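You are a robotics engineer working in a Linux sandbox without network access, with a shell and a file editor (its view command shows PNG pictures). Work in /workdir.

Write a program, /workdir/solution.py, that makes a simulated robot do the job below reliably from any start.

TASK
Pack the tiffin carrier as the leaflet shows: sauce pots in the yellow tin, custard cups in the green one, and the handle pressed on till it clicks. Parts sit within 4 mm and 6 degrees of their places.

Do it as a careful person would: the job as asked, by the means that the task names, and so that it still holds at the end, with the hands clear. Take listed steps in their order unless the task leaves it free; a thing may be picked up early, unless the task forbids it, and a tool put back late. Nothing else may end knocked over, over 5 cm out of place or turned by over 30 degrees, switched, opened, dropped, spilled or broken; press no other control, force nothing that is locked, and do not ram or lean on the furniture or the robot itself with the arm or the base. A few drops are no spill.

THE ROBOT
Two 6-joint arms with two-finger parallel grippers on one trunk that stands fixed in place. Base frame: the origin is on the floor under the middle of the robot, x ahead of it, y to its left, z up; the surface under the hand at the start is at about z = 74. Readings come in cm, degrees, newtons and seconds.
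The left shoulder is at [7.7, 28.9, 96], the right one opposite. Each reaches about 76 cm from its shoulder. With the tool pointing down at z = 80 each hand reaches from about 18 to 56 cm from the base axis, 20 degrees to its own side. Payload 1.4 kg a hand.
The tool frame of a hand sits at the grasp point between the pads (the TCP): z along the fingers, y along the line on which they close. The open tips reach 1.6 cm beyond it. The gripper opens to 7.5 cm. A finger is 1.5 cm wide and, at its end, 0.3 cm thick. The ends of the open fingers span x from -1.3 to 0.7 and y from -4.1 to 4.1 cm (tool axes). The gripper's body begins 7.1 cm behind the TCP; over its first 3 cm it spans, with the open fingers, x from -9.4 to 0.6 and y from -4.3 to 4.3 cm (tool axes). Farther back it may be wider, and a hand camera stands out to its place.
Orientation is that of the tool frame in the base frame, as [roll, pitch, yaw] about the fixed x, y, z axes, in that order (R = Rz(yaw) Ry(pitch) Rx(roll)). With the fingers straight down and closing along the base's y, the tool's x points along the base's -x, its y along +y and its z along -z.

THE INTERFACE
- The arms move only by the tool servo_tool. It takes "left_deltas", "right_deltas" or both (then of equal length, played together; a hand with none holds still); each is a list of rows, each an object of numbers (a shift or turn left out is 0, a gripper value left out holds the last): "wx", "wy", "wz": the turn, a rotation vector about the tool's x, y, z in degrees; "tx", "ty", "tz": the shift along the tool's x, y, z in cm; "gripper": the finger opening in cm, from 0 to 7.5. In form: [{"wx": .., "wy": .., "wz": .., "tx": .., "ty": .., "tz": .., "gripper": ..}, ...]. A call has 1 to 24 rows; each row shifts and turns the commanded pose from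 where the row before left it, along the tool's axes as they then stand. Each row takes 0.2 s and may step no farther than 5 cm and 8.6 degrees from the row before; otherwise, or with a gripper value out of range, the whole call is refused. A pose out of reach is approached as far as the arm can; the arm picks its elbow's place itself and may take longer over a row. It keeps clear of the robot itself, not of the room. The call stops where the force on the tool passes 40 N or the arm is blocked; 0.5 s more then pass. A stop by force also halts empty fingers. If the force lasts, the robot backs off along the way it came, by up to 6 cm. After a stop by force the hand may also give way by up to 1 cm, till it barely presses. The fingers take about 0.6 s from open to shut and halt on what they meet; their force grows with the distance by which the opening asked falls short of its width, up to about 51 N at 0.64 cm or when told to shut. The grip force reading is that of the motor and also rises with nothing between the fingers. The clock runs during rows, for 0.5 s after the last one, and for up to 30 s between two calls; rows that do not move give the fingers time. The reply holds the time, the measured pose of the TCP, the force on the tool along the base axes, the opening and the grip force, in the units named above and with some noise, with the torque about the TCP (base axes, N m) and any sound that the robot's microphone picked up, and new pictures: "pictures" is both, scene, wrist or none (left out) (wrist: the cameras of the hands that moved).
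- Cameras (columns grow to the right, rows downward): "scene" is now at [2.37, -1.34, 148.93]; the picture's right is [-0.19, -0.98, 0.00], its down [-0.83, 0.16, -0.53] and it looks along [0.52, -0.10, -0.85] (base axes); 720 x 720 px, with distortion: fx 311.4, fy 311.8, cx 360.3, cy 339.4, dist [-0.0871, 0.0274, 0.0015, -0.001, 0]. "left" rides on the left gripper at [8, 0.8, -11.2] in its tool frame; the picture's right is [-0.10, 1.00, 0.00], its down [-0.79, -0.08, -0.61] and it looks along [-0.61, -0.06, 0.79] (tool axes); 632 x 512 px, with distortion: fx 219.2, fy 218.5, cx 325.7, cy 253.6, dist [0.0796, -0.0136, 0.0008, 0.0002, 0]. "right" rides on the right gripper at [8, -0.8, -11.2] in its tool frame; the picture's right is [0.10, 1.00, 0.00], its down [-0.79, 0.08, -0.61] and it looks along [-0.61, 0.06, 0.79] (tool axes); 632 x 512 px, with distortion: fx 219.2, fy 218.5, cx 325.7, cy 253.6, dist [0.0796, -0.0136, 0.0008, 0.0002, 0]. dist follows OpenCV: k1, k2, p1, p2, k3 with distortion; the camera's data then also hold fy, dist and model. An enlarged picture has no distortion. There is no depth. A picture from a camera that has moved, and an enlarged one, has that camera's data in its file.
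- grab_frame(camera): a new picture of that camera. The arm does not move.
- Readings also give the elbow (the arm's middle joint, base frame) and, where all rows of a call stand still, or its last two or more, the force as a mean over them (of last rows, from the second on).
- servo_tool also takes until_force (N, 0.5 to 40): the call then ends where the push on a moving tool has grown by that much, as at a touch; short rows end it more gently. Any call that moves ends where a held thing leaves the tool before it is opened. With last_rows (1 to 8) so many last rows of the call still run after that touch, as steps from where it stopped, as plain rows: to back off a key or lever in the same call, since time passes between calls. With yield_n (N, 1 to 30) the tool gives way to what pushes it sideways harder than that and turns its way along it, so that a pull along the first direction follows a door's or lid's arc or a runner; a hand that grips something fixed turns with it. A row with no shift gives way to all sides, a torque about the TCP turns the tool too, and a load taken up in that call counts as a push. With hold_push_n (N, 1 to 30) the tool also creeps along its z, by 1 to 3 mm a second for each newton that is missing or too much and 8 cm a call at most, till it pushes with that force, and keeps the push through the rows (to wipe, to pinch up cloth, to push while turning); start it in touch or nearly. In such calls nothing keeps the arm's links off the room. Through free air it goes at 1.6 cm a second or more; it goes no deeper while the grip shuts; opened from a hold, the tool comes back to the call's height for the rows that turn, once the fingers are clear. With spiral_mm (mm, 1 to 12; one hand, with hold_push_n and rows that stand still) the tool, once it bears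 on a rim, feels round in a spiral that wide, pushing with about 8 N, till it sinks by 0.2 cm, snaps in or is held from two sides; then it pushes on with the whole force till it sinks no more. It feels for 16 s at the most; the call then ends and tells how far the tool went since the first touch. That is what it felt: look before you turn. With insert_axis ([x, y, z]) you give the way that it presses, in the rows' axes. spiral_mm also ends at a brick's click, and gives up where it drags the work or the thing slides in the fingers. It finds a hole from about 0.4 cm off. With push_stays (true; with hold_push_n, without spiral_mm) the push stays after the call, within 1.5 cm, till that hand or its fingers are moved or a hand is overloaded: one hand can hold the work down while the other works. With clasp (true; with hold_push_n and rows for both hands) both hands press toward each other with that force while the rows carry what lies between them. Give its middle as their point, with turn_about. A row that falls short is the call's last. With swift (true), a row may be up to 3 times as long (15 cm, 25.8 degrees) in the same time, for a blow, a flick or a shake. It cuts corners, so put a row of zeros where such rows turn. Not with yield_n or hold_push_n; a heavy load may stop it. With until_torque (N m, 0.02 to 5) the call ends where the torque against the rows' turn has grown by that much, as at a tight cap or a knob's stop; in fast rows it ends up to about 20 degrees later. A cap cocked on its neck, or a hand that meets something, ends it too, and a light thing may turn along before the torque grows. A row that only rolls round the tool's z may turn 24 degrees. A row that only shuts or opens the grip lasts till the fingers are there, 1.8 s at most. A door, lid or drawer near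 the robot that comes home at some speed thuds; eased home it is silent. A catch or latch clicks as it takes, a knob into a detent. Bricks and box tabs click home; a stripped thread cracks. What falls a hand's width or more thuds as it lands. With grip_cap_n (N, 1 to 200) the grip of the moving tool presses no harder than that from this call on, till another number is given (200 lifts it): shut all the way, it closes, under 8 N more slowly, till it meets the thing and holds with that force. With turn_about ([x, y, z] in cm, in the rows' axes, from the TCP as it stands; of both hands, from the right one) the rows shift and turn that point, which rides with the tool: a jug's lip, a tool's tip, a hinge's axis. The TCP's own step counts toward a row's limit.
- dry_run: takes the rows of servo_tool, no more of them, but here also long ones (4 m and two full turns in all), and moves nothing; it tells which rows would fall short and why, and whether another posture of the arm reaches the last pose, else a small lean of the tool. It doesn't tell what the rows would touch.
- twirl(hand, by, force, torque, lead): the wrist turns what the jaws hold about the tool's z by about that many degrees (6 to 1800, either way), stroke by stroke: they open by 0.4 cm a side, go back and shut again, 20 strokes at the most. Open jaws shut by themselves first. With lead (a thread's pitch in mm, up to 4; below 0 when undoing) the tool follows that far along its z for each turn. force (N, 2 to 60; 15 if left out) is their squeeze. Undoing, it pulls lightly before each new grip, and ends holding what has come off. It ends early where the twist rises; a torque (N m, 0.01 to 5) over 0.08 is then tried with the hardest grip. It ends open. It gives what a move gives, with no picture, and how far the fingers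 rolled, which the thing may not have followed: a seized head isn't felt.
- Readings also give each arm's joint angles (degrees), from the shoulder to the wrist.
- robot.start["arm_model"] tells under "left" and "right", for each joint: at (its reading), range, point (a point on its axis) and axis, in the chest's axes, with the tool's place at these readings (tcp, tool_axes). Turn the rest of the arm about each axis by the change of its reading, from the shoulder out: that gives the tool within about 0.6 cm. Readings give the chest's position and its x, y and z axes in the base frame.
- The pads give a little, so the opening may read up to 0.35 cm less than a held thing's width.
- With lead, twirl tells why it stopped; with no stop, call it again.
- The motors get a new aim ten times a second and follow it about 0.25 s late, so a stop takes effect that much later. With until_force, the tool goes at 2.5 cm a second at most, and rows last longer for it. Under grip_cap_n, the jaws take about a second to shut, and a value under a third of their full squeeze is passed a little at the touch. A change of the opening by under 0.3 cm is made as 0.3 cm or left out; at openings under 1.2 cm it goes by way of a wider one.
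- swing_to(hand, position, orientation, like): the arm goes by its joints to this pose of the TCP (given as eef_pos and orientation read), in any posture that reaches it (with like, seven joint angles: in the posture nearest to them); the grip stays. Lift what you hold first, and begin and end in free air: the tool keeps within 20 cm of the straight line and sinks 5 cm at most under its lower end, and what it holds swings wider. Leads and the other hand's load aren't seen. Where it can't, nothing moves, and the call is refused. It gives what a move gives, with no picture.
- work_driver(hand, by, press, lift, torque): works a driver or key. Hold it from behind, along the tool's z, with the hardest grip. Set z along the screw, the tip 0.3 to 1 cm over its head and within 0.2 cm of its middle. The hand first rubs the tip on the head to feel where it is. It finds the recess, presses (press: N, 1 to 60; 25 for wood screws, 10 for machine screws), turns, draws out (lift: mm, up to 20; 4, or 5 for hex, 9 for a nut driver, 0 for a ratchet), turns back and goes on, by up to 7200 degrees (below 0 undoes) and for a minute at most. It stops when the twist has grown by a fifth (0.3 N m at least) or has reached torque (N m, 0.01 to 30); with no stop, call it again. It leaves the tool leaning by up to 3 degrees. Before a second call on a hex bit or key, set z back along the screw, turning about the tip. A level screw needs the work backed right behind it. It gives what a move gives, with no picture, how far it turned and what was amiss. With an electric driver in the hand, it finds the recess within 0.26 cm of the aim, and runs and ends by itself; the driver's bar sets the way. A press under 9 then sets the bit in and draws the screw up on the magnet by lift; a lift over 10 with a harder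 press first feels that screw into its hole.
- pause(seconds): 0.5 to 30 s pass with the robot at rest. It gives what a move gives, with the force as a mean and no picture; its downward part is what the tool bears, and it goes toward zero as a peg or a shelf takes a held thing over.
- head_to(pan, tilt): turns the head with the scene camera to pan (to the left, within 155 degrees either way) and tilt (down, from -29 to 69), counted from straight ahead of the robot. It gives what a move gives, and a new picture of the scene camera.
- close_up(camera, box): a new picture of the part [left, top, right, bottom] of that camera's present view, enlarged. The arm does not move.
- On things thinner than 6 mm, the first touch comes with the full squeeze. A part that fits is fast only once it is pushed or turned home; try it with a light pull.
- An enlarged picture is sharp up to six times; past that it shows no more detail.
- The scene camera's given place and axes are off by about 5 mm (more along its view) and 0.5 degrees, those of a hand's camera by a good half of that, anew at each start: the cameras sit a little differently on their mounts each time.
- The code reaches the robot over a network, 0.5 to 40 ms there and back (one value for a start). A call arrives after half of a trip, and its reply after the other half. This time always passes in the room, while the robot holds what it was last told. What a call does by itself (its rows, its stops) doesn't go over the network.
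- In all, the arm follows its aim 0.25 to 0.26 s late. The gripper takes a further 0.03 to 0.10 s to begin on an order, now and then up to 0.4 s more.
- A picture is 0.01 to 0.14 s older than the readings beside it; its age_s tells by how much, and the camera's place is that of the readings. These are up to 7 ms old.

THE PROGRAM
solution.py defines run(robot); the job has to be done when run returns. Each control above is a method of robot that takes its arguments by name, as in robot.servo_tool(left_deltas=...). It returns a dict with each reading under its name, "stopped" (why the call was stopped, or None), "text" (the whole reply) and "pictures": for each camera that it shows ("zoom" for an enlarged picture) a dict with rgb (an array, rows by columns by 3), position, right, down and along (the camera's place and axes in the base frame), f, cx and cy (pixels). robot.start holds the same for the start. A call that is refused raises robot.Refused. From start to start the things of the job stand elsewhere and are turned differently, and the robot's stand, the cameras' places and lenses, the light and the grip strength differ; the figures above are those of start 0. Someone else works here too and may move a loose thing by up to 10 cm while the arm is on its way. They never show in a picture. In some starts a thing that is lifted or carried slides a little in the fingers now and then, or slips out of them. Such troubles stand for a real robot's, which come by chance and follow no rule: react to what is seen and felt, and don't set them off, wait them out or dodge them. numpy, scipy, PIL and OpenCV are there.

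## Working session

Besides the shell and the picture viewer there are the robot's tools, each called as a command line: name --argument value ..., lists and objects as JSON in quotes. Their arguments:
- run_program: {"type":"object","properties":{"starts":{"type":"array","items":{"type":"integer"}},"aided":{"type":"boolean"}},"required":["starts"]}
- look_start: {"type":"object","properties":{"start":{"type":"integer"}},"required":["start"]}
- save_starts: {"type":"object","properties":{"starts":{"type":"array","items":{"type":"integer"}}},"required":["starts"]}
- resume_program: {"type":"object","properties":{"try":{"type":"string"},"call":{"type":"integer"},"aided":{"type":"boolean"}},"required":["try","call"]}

Start 0 reads:
clock: 0.0
left_eef_pos: [31.8, 9.56, 96.16]
left_orientation: [-179.3, 0.1, 179.4]
left_contact_force: [0.3, 0.4, 0.2]
left_wrist_torque: [-0.02, 0.0, -0.01]
left_opening: 7.5
left_finger_force: 0.0
left_joint angles: [33.9, 20.2, 0.0, 84.9, 74.5, 89.4, 33.2]
left_elbow: [15.2, 23.8, 120.79]
right_eef_pos: [33.28, -26.65, 96.02]
right_orientation: [179.2, 0.0, -179.8]
right_contact_force: [-0.5, -0.4, 0.3]
right_wrist_torque: [0.0, -0.03, -0.01]
right_opening: 7.5
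right_finger_force: 0.1
right_joint angles: [5.7, 10.2, 0.0, 98.0, 71.7, 89.2, 5.5]
right_elbow: [12.62, -29.29, 121.98]
chest position: [0.01, -0.0, 96.01]
chest axes: [[1.0, 0.0, 0.0], [0.0, 1.0, 0.0], [0.0, 0.0, 1.0]]
head pan, tilt: [-10.9, 57.7]
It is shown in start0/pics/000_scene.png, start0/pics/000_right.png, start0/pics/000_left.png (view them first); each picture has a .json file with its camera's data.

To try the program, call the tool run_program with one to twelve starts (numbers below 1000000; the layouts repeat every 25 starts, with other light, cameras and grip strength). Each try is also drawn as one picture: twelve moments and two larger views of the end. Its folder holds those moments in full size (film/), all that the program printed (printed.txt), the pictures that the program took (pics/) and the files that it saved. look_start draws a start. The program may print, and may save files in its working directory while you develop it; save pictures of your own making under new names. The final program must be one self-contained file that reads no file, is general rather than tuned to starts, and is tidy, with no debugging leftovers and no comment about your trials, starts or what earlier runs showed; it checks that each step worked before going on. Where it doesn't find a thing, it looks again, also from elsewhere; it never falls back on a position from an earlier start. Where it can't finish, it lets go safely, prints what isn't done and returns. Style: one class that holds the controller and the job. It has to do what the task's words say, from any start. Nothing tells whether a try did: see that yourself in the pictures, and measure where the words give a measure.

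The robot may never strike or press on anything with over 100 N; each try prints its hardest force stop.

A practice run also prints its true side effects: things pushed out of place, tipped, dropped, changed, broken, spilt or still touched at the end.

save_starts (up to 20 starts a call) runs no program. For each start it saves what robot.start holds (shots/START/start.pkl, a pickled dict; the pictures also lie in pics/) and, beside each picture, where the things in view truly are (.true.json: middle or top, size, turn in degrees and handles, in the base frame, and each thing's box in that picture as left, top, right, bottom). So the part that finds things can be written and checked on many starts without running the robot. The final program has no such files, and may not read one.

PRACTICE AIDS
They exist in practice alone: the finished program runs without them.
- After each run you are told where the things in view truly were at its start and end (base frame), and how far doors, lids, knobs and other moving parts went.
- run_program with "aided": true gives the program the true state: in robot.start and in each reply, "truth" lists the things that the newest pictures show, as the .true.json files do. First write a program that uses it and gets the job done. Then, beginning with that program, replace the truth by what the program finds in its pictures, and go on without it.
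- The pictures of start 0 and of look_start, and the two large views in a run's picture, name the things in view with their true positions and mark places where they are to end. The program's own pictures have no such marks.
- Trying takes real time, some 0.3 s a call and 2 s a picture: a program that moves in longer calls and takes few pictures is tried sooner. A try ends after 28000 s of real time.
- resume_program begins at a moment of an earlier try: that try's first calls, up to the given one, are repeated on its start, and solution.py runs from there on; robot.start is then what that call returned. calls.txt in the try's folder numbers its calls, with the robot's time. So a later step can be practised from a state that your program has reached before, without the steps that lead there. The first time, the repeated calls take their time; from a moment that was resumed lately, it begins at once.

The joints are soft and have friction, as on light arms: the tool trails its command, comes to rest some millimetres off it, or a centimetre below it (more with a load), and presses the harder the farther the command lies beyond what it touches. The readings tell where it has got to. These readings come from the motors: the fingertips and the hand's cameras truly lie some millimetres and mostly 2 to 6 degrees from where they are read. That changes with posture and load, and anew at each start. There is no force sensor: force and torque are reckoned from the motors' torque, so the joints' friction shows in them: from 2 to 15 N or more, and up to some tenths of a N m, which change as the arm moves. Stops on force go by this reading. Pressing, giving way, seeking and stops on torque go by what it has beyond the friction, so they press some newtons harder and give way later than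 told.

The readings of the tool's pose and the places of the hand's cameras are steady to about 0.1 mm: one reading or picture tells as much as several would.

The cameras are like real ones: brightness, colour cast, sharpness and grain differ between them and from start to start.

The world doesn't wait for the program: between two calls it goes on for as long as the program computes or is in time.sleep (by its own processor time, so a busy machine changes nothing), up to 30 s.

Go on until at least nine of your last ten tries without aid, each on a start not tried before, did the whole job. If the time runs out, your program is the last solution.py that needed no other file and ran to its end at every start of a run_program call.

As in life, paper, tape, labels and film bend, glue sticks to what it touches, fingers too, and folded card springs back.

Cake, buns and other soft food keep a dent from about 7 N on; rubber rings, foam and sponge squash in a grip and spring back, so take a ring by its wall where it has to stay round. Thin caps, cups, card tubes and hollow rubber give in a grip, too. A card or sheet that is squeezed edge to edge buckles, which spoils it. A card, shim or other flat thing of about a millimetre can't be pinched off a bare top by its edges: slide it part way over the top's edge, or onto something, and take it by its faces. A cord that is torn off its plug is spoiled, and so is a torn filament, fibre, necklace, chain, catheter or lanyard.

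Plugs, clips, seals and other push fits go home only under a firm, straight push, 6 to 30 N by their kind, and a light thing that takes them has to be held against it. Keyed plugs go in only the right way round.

```bash
cd /workdir; ls -laR . | head -50; nproc; free -g; python3 -c "import numpy, scipy, cv2, PIL; print(numpy.__version__, scipy.__version__, cv2.__version__, PIL.__version__)"; python3 --version; pip list 2>/dev/null
```

```text
.:
total 16
drwxr-xr-x  4 agent agent 4096 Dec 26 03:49 .
drwxr-xr-x 22 root  root  4096 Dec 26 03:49 ..
drwxr-xr-x  2 agent agent 4096 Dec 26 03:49 pics
drwxr-xr-x  3 agent agent 4096 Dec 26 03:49 start0

./pics:
total 8
drwxr-xr-x 2 agent agent 4096 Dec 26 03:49 .
drwxr-xr-x 4 agent agent 4096 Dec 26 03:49 ..

./start0:
total 12
drwxr-xr-x 3 agent agent 4096 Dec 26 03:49 .
drwxr-xr-x 4 agent agent 4096 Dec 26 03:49 ..
drwxr-xr-x 2 agent agent 4096 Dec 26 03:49 pics

./start0/pics:
total 1404
drwxr-xr-x 2 agent agent   4096 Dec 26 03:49 .
drwxr-xr-x 3 agent agent   4096 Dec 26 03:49 ..
-rw-r--r-- 1 agent agent    275 Jan  1  1970 000_left.json
-rw-r--r-- 1 agent agent 389214 Jan  1  1970 000_left.png
-rw-r--r-- 1 agent agent    274 Jan  1  1970 000_right.json
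-rw-r--r-- 1 agent agent 464593 Jan  1  1970 000_right.png
-rw-r--r-- 1 agent agent    272 Jan  1  1970 000_scene.json
-rw-r--r-- 1 agent agent 556405 Jan  1  1970 000_scene.png
2
               total        used        free      shared  buff/cache   available
Mem:               3           0           3           0           0           3
Swap:              0           0           0
2.3.5 1.16.1 4.12.0 12.3.0
Python 3.13.15
```

View /workdir/start0/pics/000_scene.png

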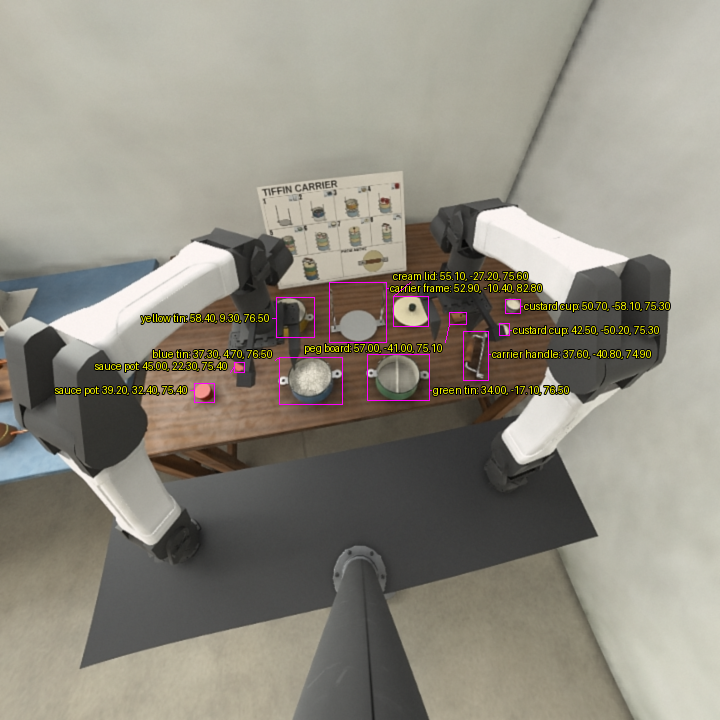

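View /workdir/start0/pics/000_right.png

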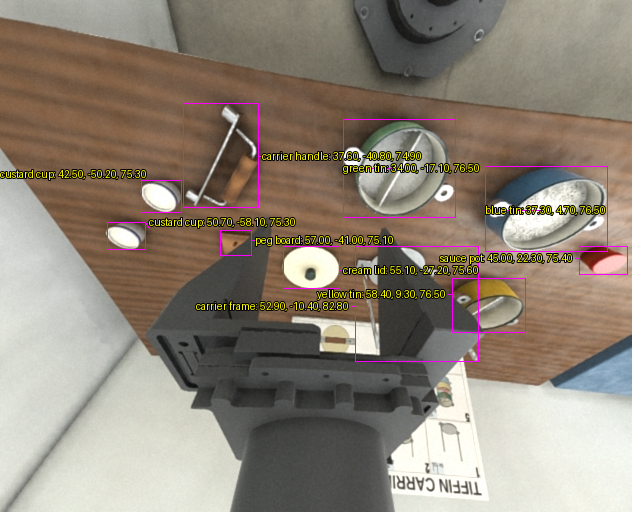

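View /workdir/start0/pics/000_left.png

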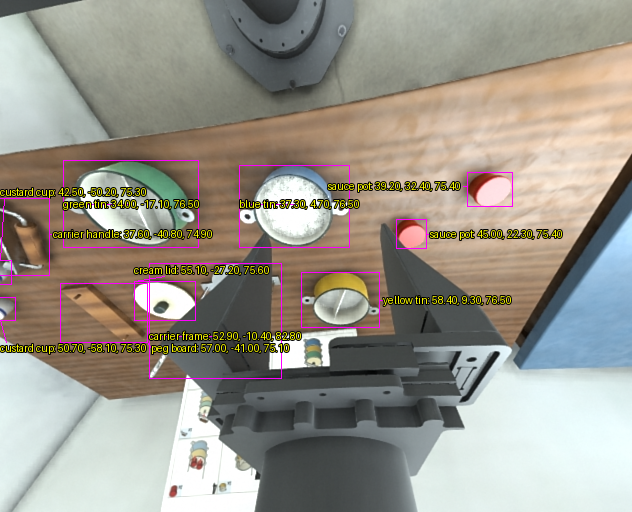

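```bash
cd /workdir; cat start0/pics/*.json; cat > solution.py <<'EOF'
import pickle
from PIL import Image
def run(robot):
    s = robot.start
    print({k:(v if k!='pictures' else None) for k,v in s.items()})
    r = robot.close_up(camera="scene", box=[250,160,420,300])
    print(r['text'])
    print({k:(v if k!='rgb' else v.shape) for k,v in r['pictures']['zoom'].items()})
    r = robot.close_up(camera="scene", box=[255,170,345,260])
    r = robot.close_up(camera="scene", box=[325,165,415,255])
    r = robot.close_up(camera="scene", box=[275,215,410,295])
    r = robot.close_up(camera="scene", box=[320,270,440,390])
    r = robot.close_up(camera="scene", box=[270,320,390,440])
    r = robot.close_up(camera="scene", box=[430,280,550,400])
    r = robot.close_up(camera="right", box=[160,90,290,220])
    r = robot.close_up(camera="right", box=[335,105,465,235])
    r = robot.close_up(camera="left", box=[0,240,200,390])
    print(dir(robot))
EOF
```

```text
{"position": [23.79, 10.7, 107.35], "right": [0.1077, 0.9941, -0.0137], "down": [0.7862, -0.0767, 0.6132], "along": [0.6085, -0.0768, -0.7898], "f": 219.2, "cx": 325.7, "cy": 253.6, "fy": 218.5, "dist": [0.0796, -0.0136, 0.0008, 0.0002, 0], "model": "radial", "age_s": 0.033}{"position": [25.31, -27.58, 107.17], "right": [-0.1013, 0.9948, 0.012], "down": [0.7871, 0.0727, 0.6125], "along": [0.6084, 0.0715, -0.7904], "f": 219.2, "cx": 325.7, "cy": 253.6, "fy": 218.5, "dist": [0.0796, -0.0136, 0.0008, 0.0002, 0], "model": "radial", "age_s": 0.037}{"position": [2.37, -1.34, 148.93], "right": [-0.1891, -0.982, 0.0], "down": [-0.8305, 0.1599, -0.5336], "along": [0.524, -0.1009, -0.8457], "f": 311.4, "cx": 360.3, "cy": 339.4, "fy": 311.8, "dist": [-0.0871, 0.0274, 0.0015, -0.001, 0], "model": "radial", "age_s": 0.043}
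```

run_program --starts '[0]' --aided true

```text
start 0: the program ran to its end; ended at 0 s after 10 calls; force stops 0; side effects: none; picture: runs/001_start0/film.png
truly, at the start (base frame, cm): carrier frame middle [52.9, -10.4, 82.8], turned -91.0 degrees; blue tin middle [37.3, 4.7, 76.5], turned -93.0 degrees; yellow tin middle [58.4, 9.3, 76.5], turned -112.0 degrees; green tin middle [34.0, -17.1, 76.5], turned 77.0 degrees; sauce pot middle [39.2, 32.4, 75.4], turned -88.0 degrees; sauce pot middle [45.0, 22.3, 75.4], turned 9.0 degrees; custard cup middle [50.7, -58.1, 75.3], turned 162.0 degrees; custard cup middle [42.5, -50.2, 75.3], turned -115.0 degrees; cream lid middle [55.1, -27.2, 75.6], turned 86.0 degrees; carrier handle middle [37.6, -40.8, 74.9], turned 148.0 degrees; peg board middle [57.0, -41.0, 75.1], turned -90.0 degrees
truly, at the end (base frame, cm): carrier frame middle [52.9, -10.4, 82.8], turned -91.0 degrees; blue tin middle [37.3, 4.7, 76.5], turned -93.0 degrees; yellow tin middle [58.4, 9.3, 76.5], turned -112.0 degrees; green tin middle [34.0, -17.1, 76.5], turned 77.0 degrees; sauce pot middle [39.2, 32.4, 75.4], turned -88.0 degrees; sauce pot middle [45.0, 22.3, 75.4], turned 9.0 degrees; custard cup middle [50.7, -58.1, 75.3], turned 162.0 degrees; custard cup middle [42.5, -50.2, 75.3], turned -115.0 degrees; cream lid middle [55.1, -27.2, 75.6], turned 86.0 degrees; carrier handle middle [37.6, -40.8, 74.9], turned 148.0 degrees; peg board middle [57.0, -41.0, 75.1], turned -90.0 degrees
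'tilt': 0, 'foot_top_z': [74.0, 77.2]}, {'name': 'carrier handle', 'centre': [37.6, -40.8, 74.9], 'size': [15.4, 2.0, 5.8], 'yaw': 148.0, 'tilt': 88, 'foot_top_z': [73.9, 76.0]}, {'name': 'peg board', 'centre': [57.0, -41.0, 75.1], 'size': [5.0, 17.0, 2.3], 'yaw': -90.0, 'tilt': 0, 'foot_top_z': [74.0, 76.3]}], 'pictures': None, 'arm_model': {'left': {'at': [33.87, 20.18, 0.0, 84.91, 74.46, 89.43, 33.25], 'range': [[-148.0, 173.0], [-88.0, 118.0], [0.0, 0.0], [2.0, 175.0], [-88.0, 88.0], [2.0, 178.0], [-118.0, 118.0]], 'point': [[6.0, 30.0, -4.09], [7.66, 28.88, 0.0], [7.66, 28.88, 0.0], [15.22, 23.81, 24.78], [36.16, 9.75, 24.2], [39.49, 7.52, 16.83], [36.21, 9.68, 13.27]], 'axis': [[0.0, 0.0, -1.0], [0.5573, 0.8303, 0.0], [0.0, 0.0, 0.0], [0.5573, 0.8303, 0.0], [0.5573, 0.8303, 0.0], [0.8303, -0.5573, 0.0079], [-0.001, 0.0126, 0.9999]], 'slides': [False, False, False, False, False, False, False], 'tcp': [31.82, 9.56, 0.16], 'tool_axes': [[-0.9999, 0.011, -0.0012], [0.011, 0.9999, -0.0126], [0.001, -0.0126, -0.9999]]}, 'right': {'at': [5.69, 10.19, 0.0, 97.98, 71.75, 89.25, 5.52], 'range': [[-148.0, 173.0], [-88.0, 118.0], [0.0, 0.0], [2.0, 175.0], [-88.0, 88.0], [2.0, 178.0], [-118.0, 118.0]], 'point': [[6.0, -30.0, -4.09], [7.99, -29.8, 0.0], [7.99, -29.8, 0.0], [12.64, -29.34, 25.98], [37.66, -26.84, 24.05], [41.6, -26.45, 16.65], [37.67, -26.8, 13.12]], 'axis': [[0.0, 0.0, 1.0], [-0.0991, 0.9951, 0.0], [0.0, 0.0, 0.0], [-0.0991, 0.9951, 0.0], [-0.0991, 0.9951, 0.0], [-0.9951, -0.0991, -0.0015], [0.0002, 0.0132, -0.9999]], 'slides': [False, False, False, False, False, False, False], 'tcp': [33.28, -26.64, 0.02], 'tool_axes': [[-1.0, -0.0029, -0.0003], [-0.0029, 0.9999, 0.0132], [0.0002, 0.0132, -0.9999]]}}}
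4.08 times; it has an f, cx and cy of its own
{'position': array([  2.37,  -1.34, 148.93]), 'right': array([-0.1891, -0.982 ,  0.    ]), 'down': array([-0.8305,  0.1599, -0.5336]), 'along': array([ 0.524 , -0.1009, -0.8457]), 'f': 1271.7, 'cx': 467.3, 'cy': 821.0, 'age_s': 0.05, 'rgb': (720, 720, 3)}
['Refused', '__class__', '__delattr__', '__dict__', '__dir__', '__doc__', '__eq__', '__firstlineno__', '__format__', '__ge__', '__getattr__', '__getattribute__', '__getstate__', '__gt__', '__hash__', '__init__', '__init_subclass__', '__le__', '__lt__', '__module__', '__ne__', '__new__', '__reduce__', '__reduce_ex__', '__repr__', '__setattr__', '__sizeof__', '__static_attributes__', '__str__', '__subclasshook__', '__weakref__', '_answer', '_n', 'start']
```

save_starts --starts '[0,1,2,3,4,5,6,7,8,9,10,11,12]'

```text
shots/0: start.pkl, pics/000_scene.true.json, pics/000_right.true.json, pics/000_left.true.json
shots/1: start.pkl, pics/000_scene.true.json, pics/000_right.true.json, pics/000_left.true.json
shots/2: start.pkl, pics/000_scene.true.json, pics/000_right.true.json, pics/000_left.true.json
shots/3: start.pkl, pics/000_scene.true.json, pics/000_right.true.json, pics/000_left.true.json
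shots/4: start.pkl, pics/000_scene.true.json, pics/000_right.true.json, pics/000_left.true.json
shots/5: start.pkl, pics/000_scene.true.json, pics/000_right.true.json, pics/000_left.true.json
shots/6: start.pkl, pics/000_scene.true.json, pics/000_right.true.json, pics/000_left.true.json
shots/7: start.pkl, pics/000_scene.true.json, pics/000_right.true.json, pics/000_left.true.json
shots/8: start.pkl, pics/000_scene.true.json, pics/000_right.true.json, pics/000_left.true.json
shots/9: start.pkl, pics/000_scene.true.json, pics/000_right.true.json, pics/000_left.true.json
shots/10: start.pkl, pics/000_scene.true.json, pics/000_right.true.json, pics/000_left.true.json
shots/11: start.pkl, pics/000_scene.true.json, pics/000_right.true.json, pics/000_left.true.json
shots/12: start.pkl, pics/000_scene.true.json, pics/000_right.true.json, pics/000_left.true.json
```

```bash
cd /workdir; ls -R runs/001_start0 | head -60; cat runs/001_start0/printed.txt | cut -c1-5000; cat runs/001_start0/calls.txt; cat shots/0/pics/000_scene.true.json
```

```text
runs/001_start0:
calls.txt
film
film.png
pics
printed.txt
solution.py

runs/001_start0/film:
00_0s.png
01_0s.png
02_0s.png
03_0s.png
04_0s.png
05_0s.png
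06_0s.png
07_0s.png
08_0s.png
09_0s.png
10_0s.png
11_0s.png

runs/001_start0/pics:
000_left.json
000_left.png
000_right.json
000_right.png
000_scene.json
000_scene.png
001_zoom.json
001_zoom.png
002_zoom.json
002_zoom.png
003_zoom.json
003_zoom.png
004_zoom.json
004_zoom.png
005_zoom.json
005_zoom.png
006_zoom.json
006_zoom.png
007_zoom.json
007_zoom.png
008_zoom.json
008_zoom.png
009_zoom.json
009_zoom.png
010_zoom.json
010_zoom.png
{'stopped': None, 'text': 'clock: 0.0\nleft_eef_pos: [31.8, 9.56, 96.16]\nleft_orientation: [-179.3, 0.1, 179.4]\nleft_contact_force: [0.3, 0.4, 0.2]\nleft_wrist_torque: [-0.02, 0.0, -0.01]\nleft_opening: 7.5\nleft_finger_force: 0.0\nleft_joint angles: [33.9, 20.2, 0.0, 84.9, 74.5, 89.4, 33.2]\nleft_elbow: [15.2, 23.8, 120.79]\nright_eef_pos: [33.28, -26.65, 96.02]\nright_orientation: [179.2, 0.0, -179.8]\nright_contact_force: [-0.5, -0.4, 0.3]\nright_wrist_torque: [0.0, -0.03, -0.01]\nright_opening: 7.5\nright_finger_force: 0.1\nright_joint angles: [5.7, 10.2, 0.0, 98.0, 71.7, 89.2, 5.5]\nright_elbow: [12.62, -29.29, 121.98]\nchest position: [0.01, -0.0, 96.01]\nchest axes: [[1.0, 0.0, 0.0], [0.0, 1.0, 0.0], [0.0, 0.0, 1.0]]\nhead pan, tilt: [-10.9, 57.7]', 'clock': 0.0, 'left_eef_pos': [31.8, 9.56, 96.16], 'left_orientation': [-179.3, 0.1, 179.4], 'left_contact_force': [0.3, 0.4, 0.2], 'left_wrist_torque': [-0.02, 0.0, -0.01], 'left_opening': 7.5, 'left_finger_force': 0.0, 'left_joint angles': [33.9, 20.2, 0.0, 84.9, 74.5, 89.4, 33.2], 'left_elbow': [15.2, 23.8, 120.79], 'right_eef_pos': [33.28, -26.65, 96.02], 'right_orientation': [179.2, 0.0, -179.8], 'right_contact_force': [-0.5, -0.4, 0.3], 'right_wrist_torque': [0.0, -0.03, -0.01], 'right_opening': 7.5, 'right_finger_force': 0.1, 'right_joint angles': [5.7, 10.2, 0.0, 98.0, 71.7, 89.2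, 5.5], 'right_elbow': [12.62, -29.29, 121.98], 'chest position': [0.01, -0.0, 96.01], 'chest axes': [[1.0, 0.0, 0.0], [0.0, 1.0, 0.0], [0.0, 0.0, 1.0]], 'head pan, tilt': [-10.9, 57.7], 'truth': [{'name': 'carrier frame', 'centre': [52.9, -10.4, 82.8], 'size': [15.8, 10.8, 17.7], 'yaw': -91.0, 'tilt': 0, 'foot_top_z': [74.0, 91.7]}, {'name': 'blue tin', 'centre': [37.3, 4.7, 76.5], 'size': [15.6, 11.0, 5.0], 'yaw': -93.0, 'tilt': 0, 'foot_top_z': [74.0, 79.0]}, {'name': 'yellow tin', 'centre': [58.4, 9.3, 76.5], 'size': [15.6, 11.0, 5.0], 'yaw': -112.0, 'tilt': 0, 'foot_top_z': [74.0, 79.0]}, {'name': 'green tin', 'centre': [34.0, -17.1, 76.5], 'size': [15.6, 11.0, 5.0], 'yaw': 77.0, 'tilt': 0, 'foot_top_z': [74.0, 79.0]}, {'name': 'sauce pot', 'centre': [39.2, 32.4, 75.4], 'size': [4.2, 4.2, 2.9], 'yaw': -88.0, 'tilt': 0, 'foot_top_z': [74.0, 76.9]}, {'name': 'sauce pot', 'centre': [45.0, 22.3, 75.4], 'size': [4.2, 4.2, 2.9], 'yaw': 9.0, 'tilt': 0, 'foot_top_z': [74.0, 76.9]}, {'name': 'custard cup', 'centre': [50.7, -58.1, 75.3], 'size': [4.2, 4.2, 2.7], 'yaw': 162.0, 'tilt': 0, 'foot_top_z': [74.0, 76.7]}, {'name': 'custard cup', 'centre': [42.5, -50.2, 75.3], 'size': [4.2, 4.2, 2.7], 'yaw': -115.0, 'tilt': 0, 'foot_top_z': [74.0, 76.7]}, {'name': 'cream lid', 'centre': [55.1, -27.2, 75.6], 'size': [11.1, 11.1, 3.2], 'yaw': 86.0, 'tilt': 0, 'foot_top_z': [74.0, 77.2]}, {'name': 'carrier handle', 'centre': [37.6, -40.8, 74.9], 'size': [15.4, 2.0, 5.8], 'yaw': 148.0, 'tilt': 88, 'foot_top_z': [73.9, 76.0]}, {'name': 'peg board', 'centre': [57.0, -41.0, 75.1], 'size': [5.0, 17.0, 2.3], 'yaw': -90.0, 'tilt': 0, 'foot_top_z': [74.0, 76.3]}], 'pictures': None, 'arm_model': {'left': {'at': [33.87, 20.18, 0.0, 84.91, 74.46, 89.43, 33.25], 'range': [[-148.0, 173.0], [-88.0, 118.0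], [0.0, 0.0], [2.0, 175.0], [-88.0, 88.0], [2.0, 178.0], [-118.0, 118.0]], 'point': [[6.0, 30.0, -4.09], [7.66, 28.88, 0.0], [7.66, 28.88, 0.0], [15.22, 23.81, 24.78], [36.16, 9.75, 24.2], [39.49, 7.52, 16.83], [36.21, 9.68, 13.27]], 'axis': [[0.0, 0.0, -1.0], [0.5573, 0.8303, 0.0], [0.0, 0.0, 0.0], [0.5573, 0.8303, 0.0], [0.5573, 0.8303, 0.0], [0.8303, -0.5573, 0.0079], [-0.001, 0.0126, 0.9999]], 'slides': [False, False, False, False, False, False, False], 'tcp': [31.82, 9.56, 0.16], 'tool_axes': [[-0.9999, 0.011, -0.0012], [0.011, 0.9999, -0.0126], [0.001, -0.0126, -0.9999]]}, 'right': {'at': [5.69, 10.19, 0.0, 97.98, 71.75, 89.25, 5.52], 'range': [[-148.0, 173.0], [-88.0, 118.0], [0.0, 0.0], [2.0, 175.0], [-88.0, 88.0], [2.0, 178.0], [-118.0, 118.0]], 'point': [[6.0, -30.0, -4.09], [7.99, -29.8, 0.0], [7.99, -29.8, 0.0], [12.64, -29.34, 25.98], [37.66, -26.84, 24.05], [41.6, -26.45, 16.65], [37.67, -26.8, 13.12]], 'axis': [[0.0, 0.0, 1.0], [-0.0991, 0.9951, 0.0], [0.0, 0.0, 0.0], [-0.0991, 0.9951, 0.0], [-0.0991, 0.9951, 0.0], [-0.9951, -0.0991, -0.0015], [0.0002, 0.0132, -0.9999]], 'slides': [False, False, False, False, False, False, False], 'tcp': [33.28, -26.64, 0.02], 'tool_axes': [[-1.0, -0.0029, -0.0003], [-0.0029, 0.9999, 0.0132], [0.0002, 0.0132, -0.9999]]}}}
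4.08 times; it has an f, cx and cy of its own
{'position': array([  2.37,  -1.34, 148.93]), 'right': array([-0.1891, -0.982 ,  0.    ]), 'down': array([-0.8305,  0.1599, -0.5336]), 'along': array([ 0.524 , -0.1009, -0.8457]), 'f': 1271.7, 'cx': 467.3, 'cy': 821.0, 'age_s': 0.05, 'rgb': (720, 720, 3)}
['Refused', '__class__', '__delattr__', '__dict__', '__dir__', '__doc__', '__eq__', '__firstlineno__', '__format__', '__ge__', '__getattr__', '__getattribute__', '__getstate__', '__gt__', '__hash__', '__init__', '__init_subclass__', '__le__', '__lt__', '__module__', '__ne__', '__new__', '__reduce__', '__reduce_ex__', '__repr__', '__setattr__', '__sizeof__', '__static_attributes__', '__str__', '__subclasshook__', '__weakref__', '_answer', '_n', 'start']
1 0.0 s close_up
2 0.1 s close_up
3 0.1 s close_up
4 0.1 s close_up
5 0.1 s close_up
6 0.2 s close_up
7 0.2 s close_up
8 0.2 s close_up
9 0.3 s close_up
10 0.3 s close_up
{"time_s": 0.0, "things": [{"name": "carrier frame", "centre": [52.9, -10.4, 82.8], "size": [15.8, 10.8, 17.7], "yaw": -91.0, "tilt": 0, "foot_top_z": [74.0, 91.7], "box": [329, 282, 386, 342]}, {"name": "blue tin", "centre": [37.3, 4.7, 76.5], "size": [15.6, 11.0, 5.0], "yaw": -93.0, "tilt": 0, "foot_top_z": [74.0, 79.0], "box": [279, 357, 342, 404]}, {"name": "yellow tin", "centre": [58.4, 9.3, 76.5], "size": [15.6, 11.0, 5.0], "yaw": -112.0, "tilt": 0, "foot_top_z": [74.0, 79.0], "box": [276, 297, 314, 337]}, {"name": "green tin", "centre": [34.0, -17.1, 76.5], "size": [15.6, 11.0, 5.0], "yaw": 77.0, "tilt": 0, "foot_top_z": [74.0, 79.0], "box": [367, 354, 429, 400]}, {"name": "sauce pot", "centre": [39.2, 32.4, 75.4], "size": [4.2, 4.2, 2.9], "yaw": -88.0, "tilt": 0, "foot_top_z": [74.0, 76.9], "box": [194, 383, 214, 402]}, {"name": "sauce pot", "centre":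 [45.0, 22.3, 75.4], "size": [4.2, 4.2, 2.9], "yaw": 9.0, "tilt": 0, "foot_top_z": [74.0, 76.9], "box": [234, 362, 244, 372]}, {"name": "custard cup", "centre": [50.7, -58.1, 75.3], "size": [4.2, 4.2, 2.7], "yaw": 162.0, "tilt": 0, "foot_top_z": [74.0, 76.7], "box": [505, 299, 520, 313]}, {"name": "custard cup", "centre": [42.5, -50.2, 75.3], "size": [4.2, 4.2, 2.7], "yaw": -115.0, "tilt": 0, "foot_top_z": [74.0, 76.7], "box": [499, 323, 509, 335]}, {"name": "cream lid", "centre": [55.1, -27.2, 75.6], "size": [11.1, 11.1, 3.2], "yaw": 86.0, "tilt": 0, "foot_top_z": [74.0, 77.2], "box": [393, 296, 428, 326]}, {"name": "carrier handle", "centre": [37.6, -40.8, 74.9], "size": [15.4, 2.0, 5.8], "yaw": 148.0, "tilt": 88, "foot_top_z": [73.9, 76.0], "box": [463, 331, 488, 380]}, {"name": "peg board", "centre": [57.0, -41.0, 75.1], "size": [5.0, 17.0, 2.3], "yaw": -90.0, "tilt": 0, "foot_top_z": [74.0, 76.3], "box": [449, 312, 466, 324]}]}
```

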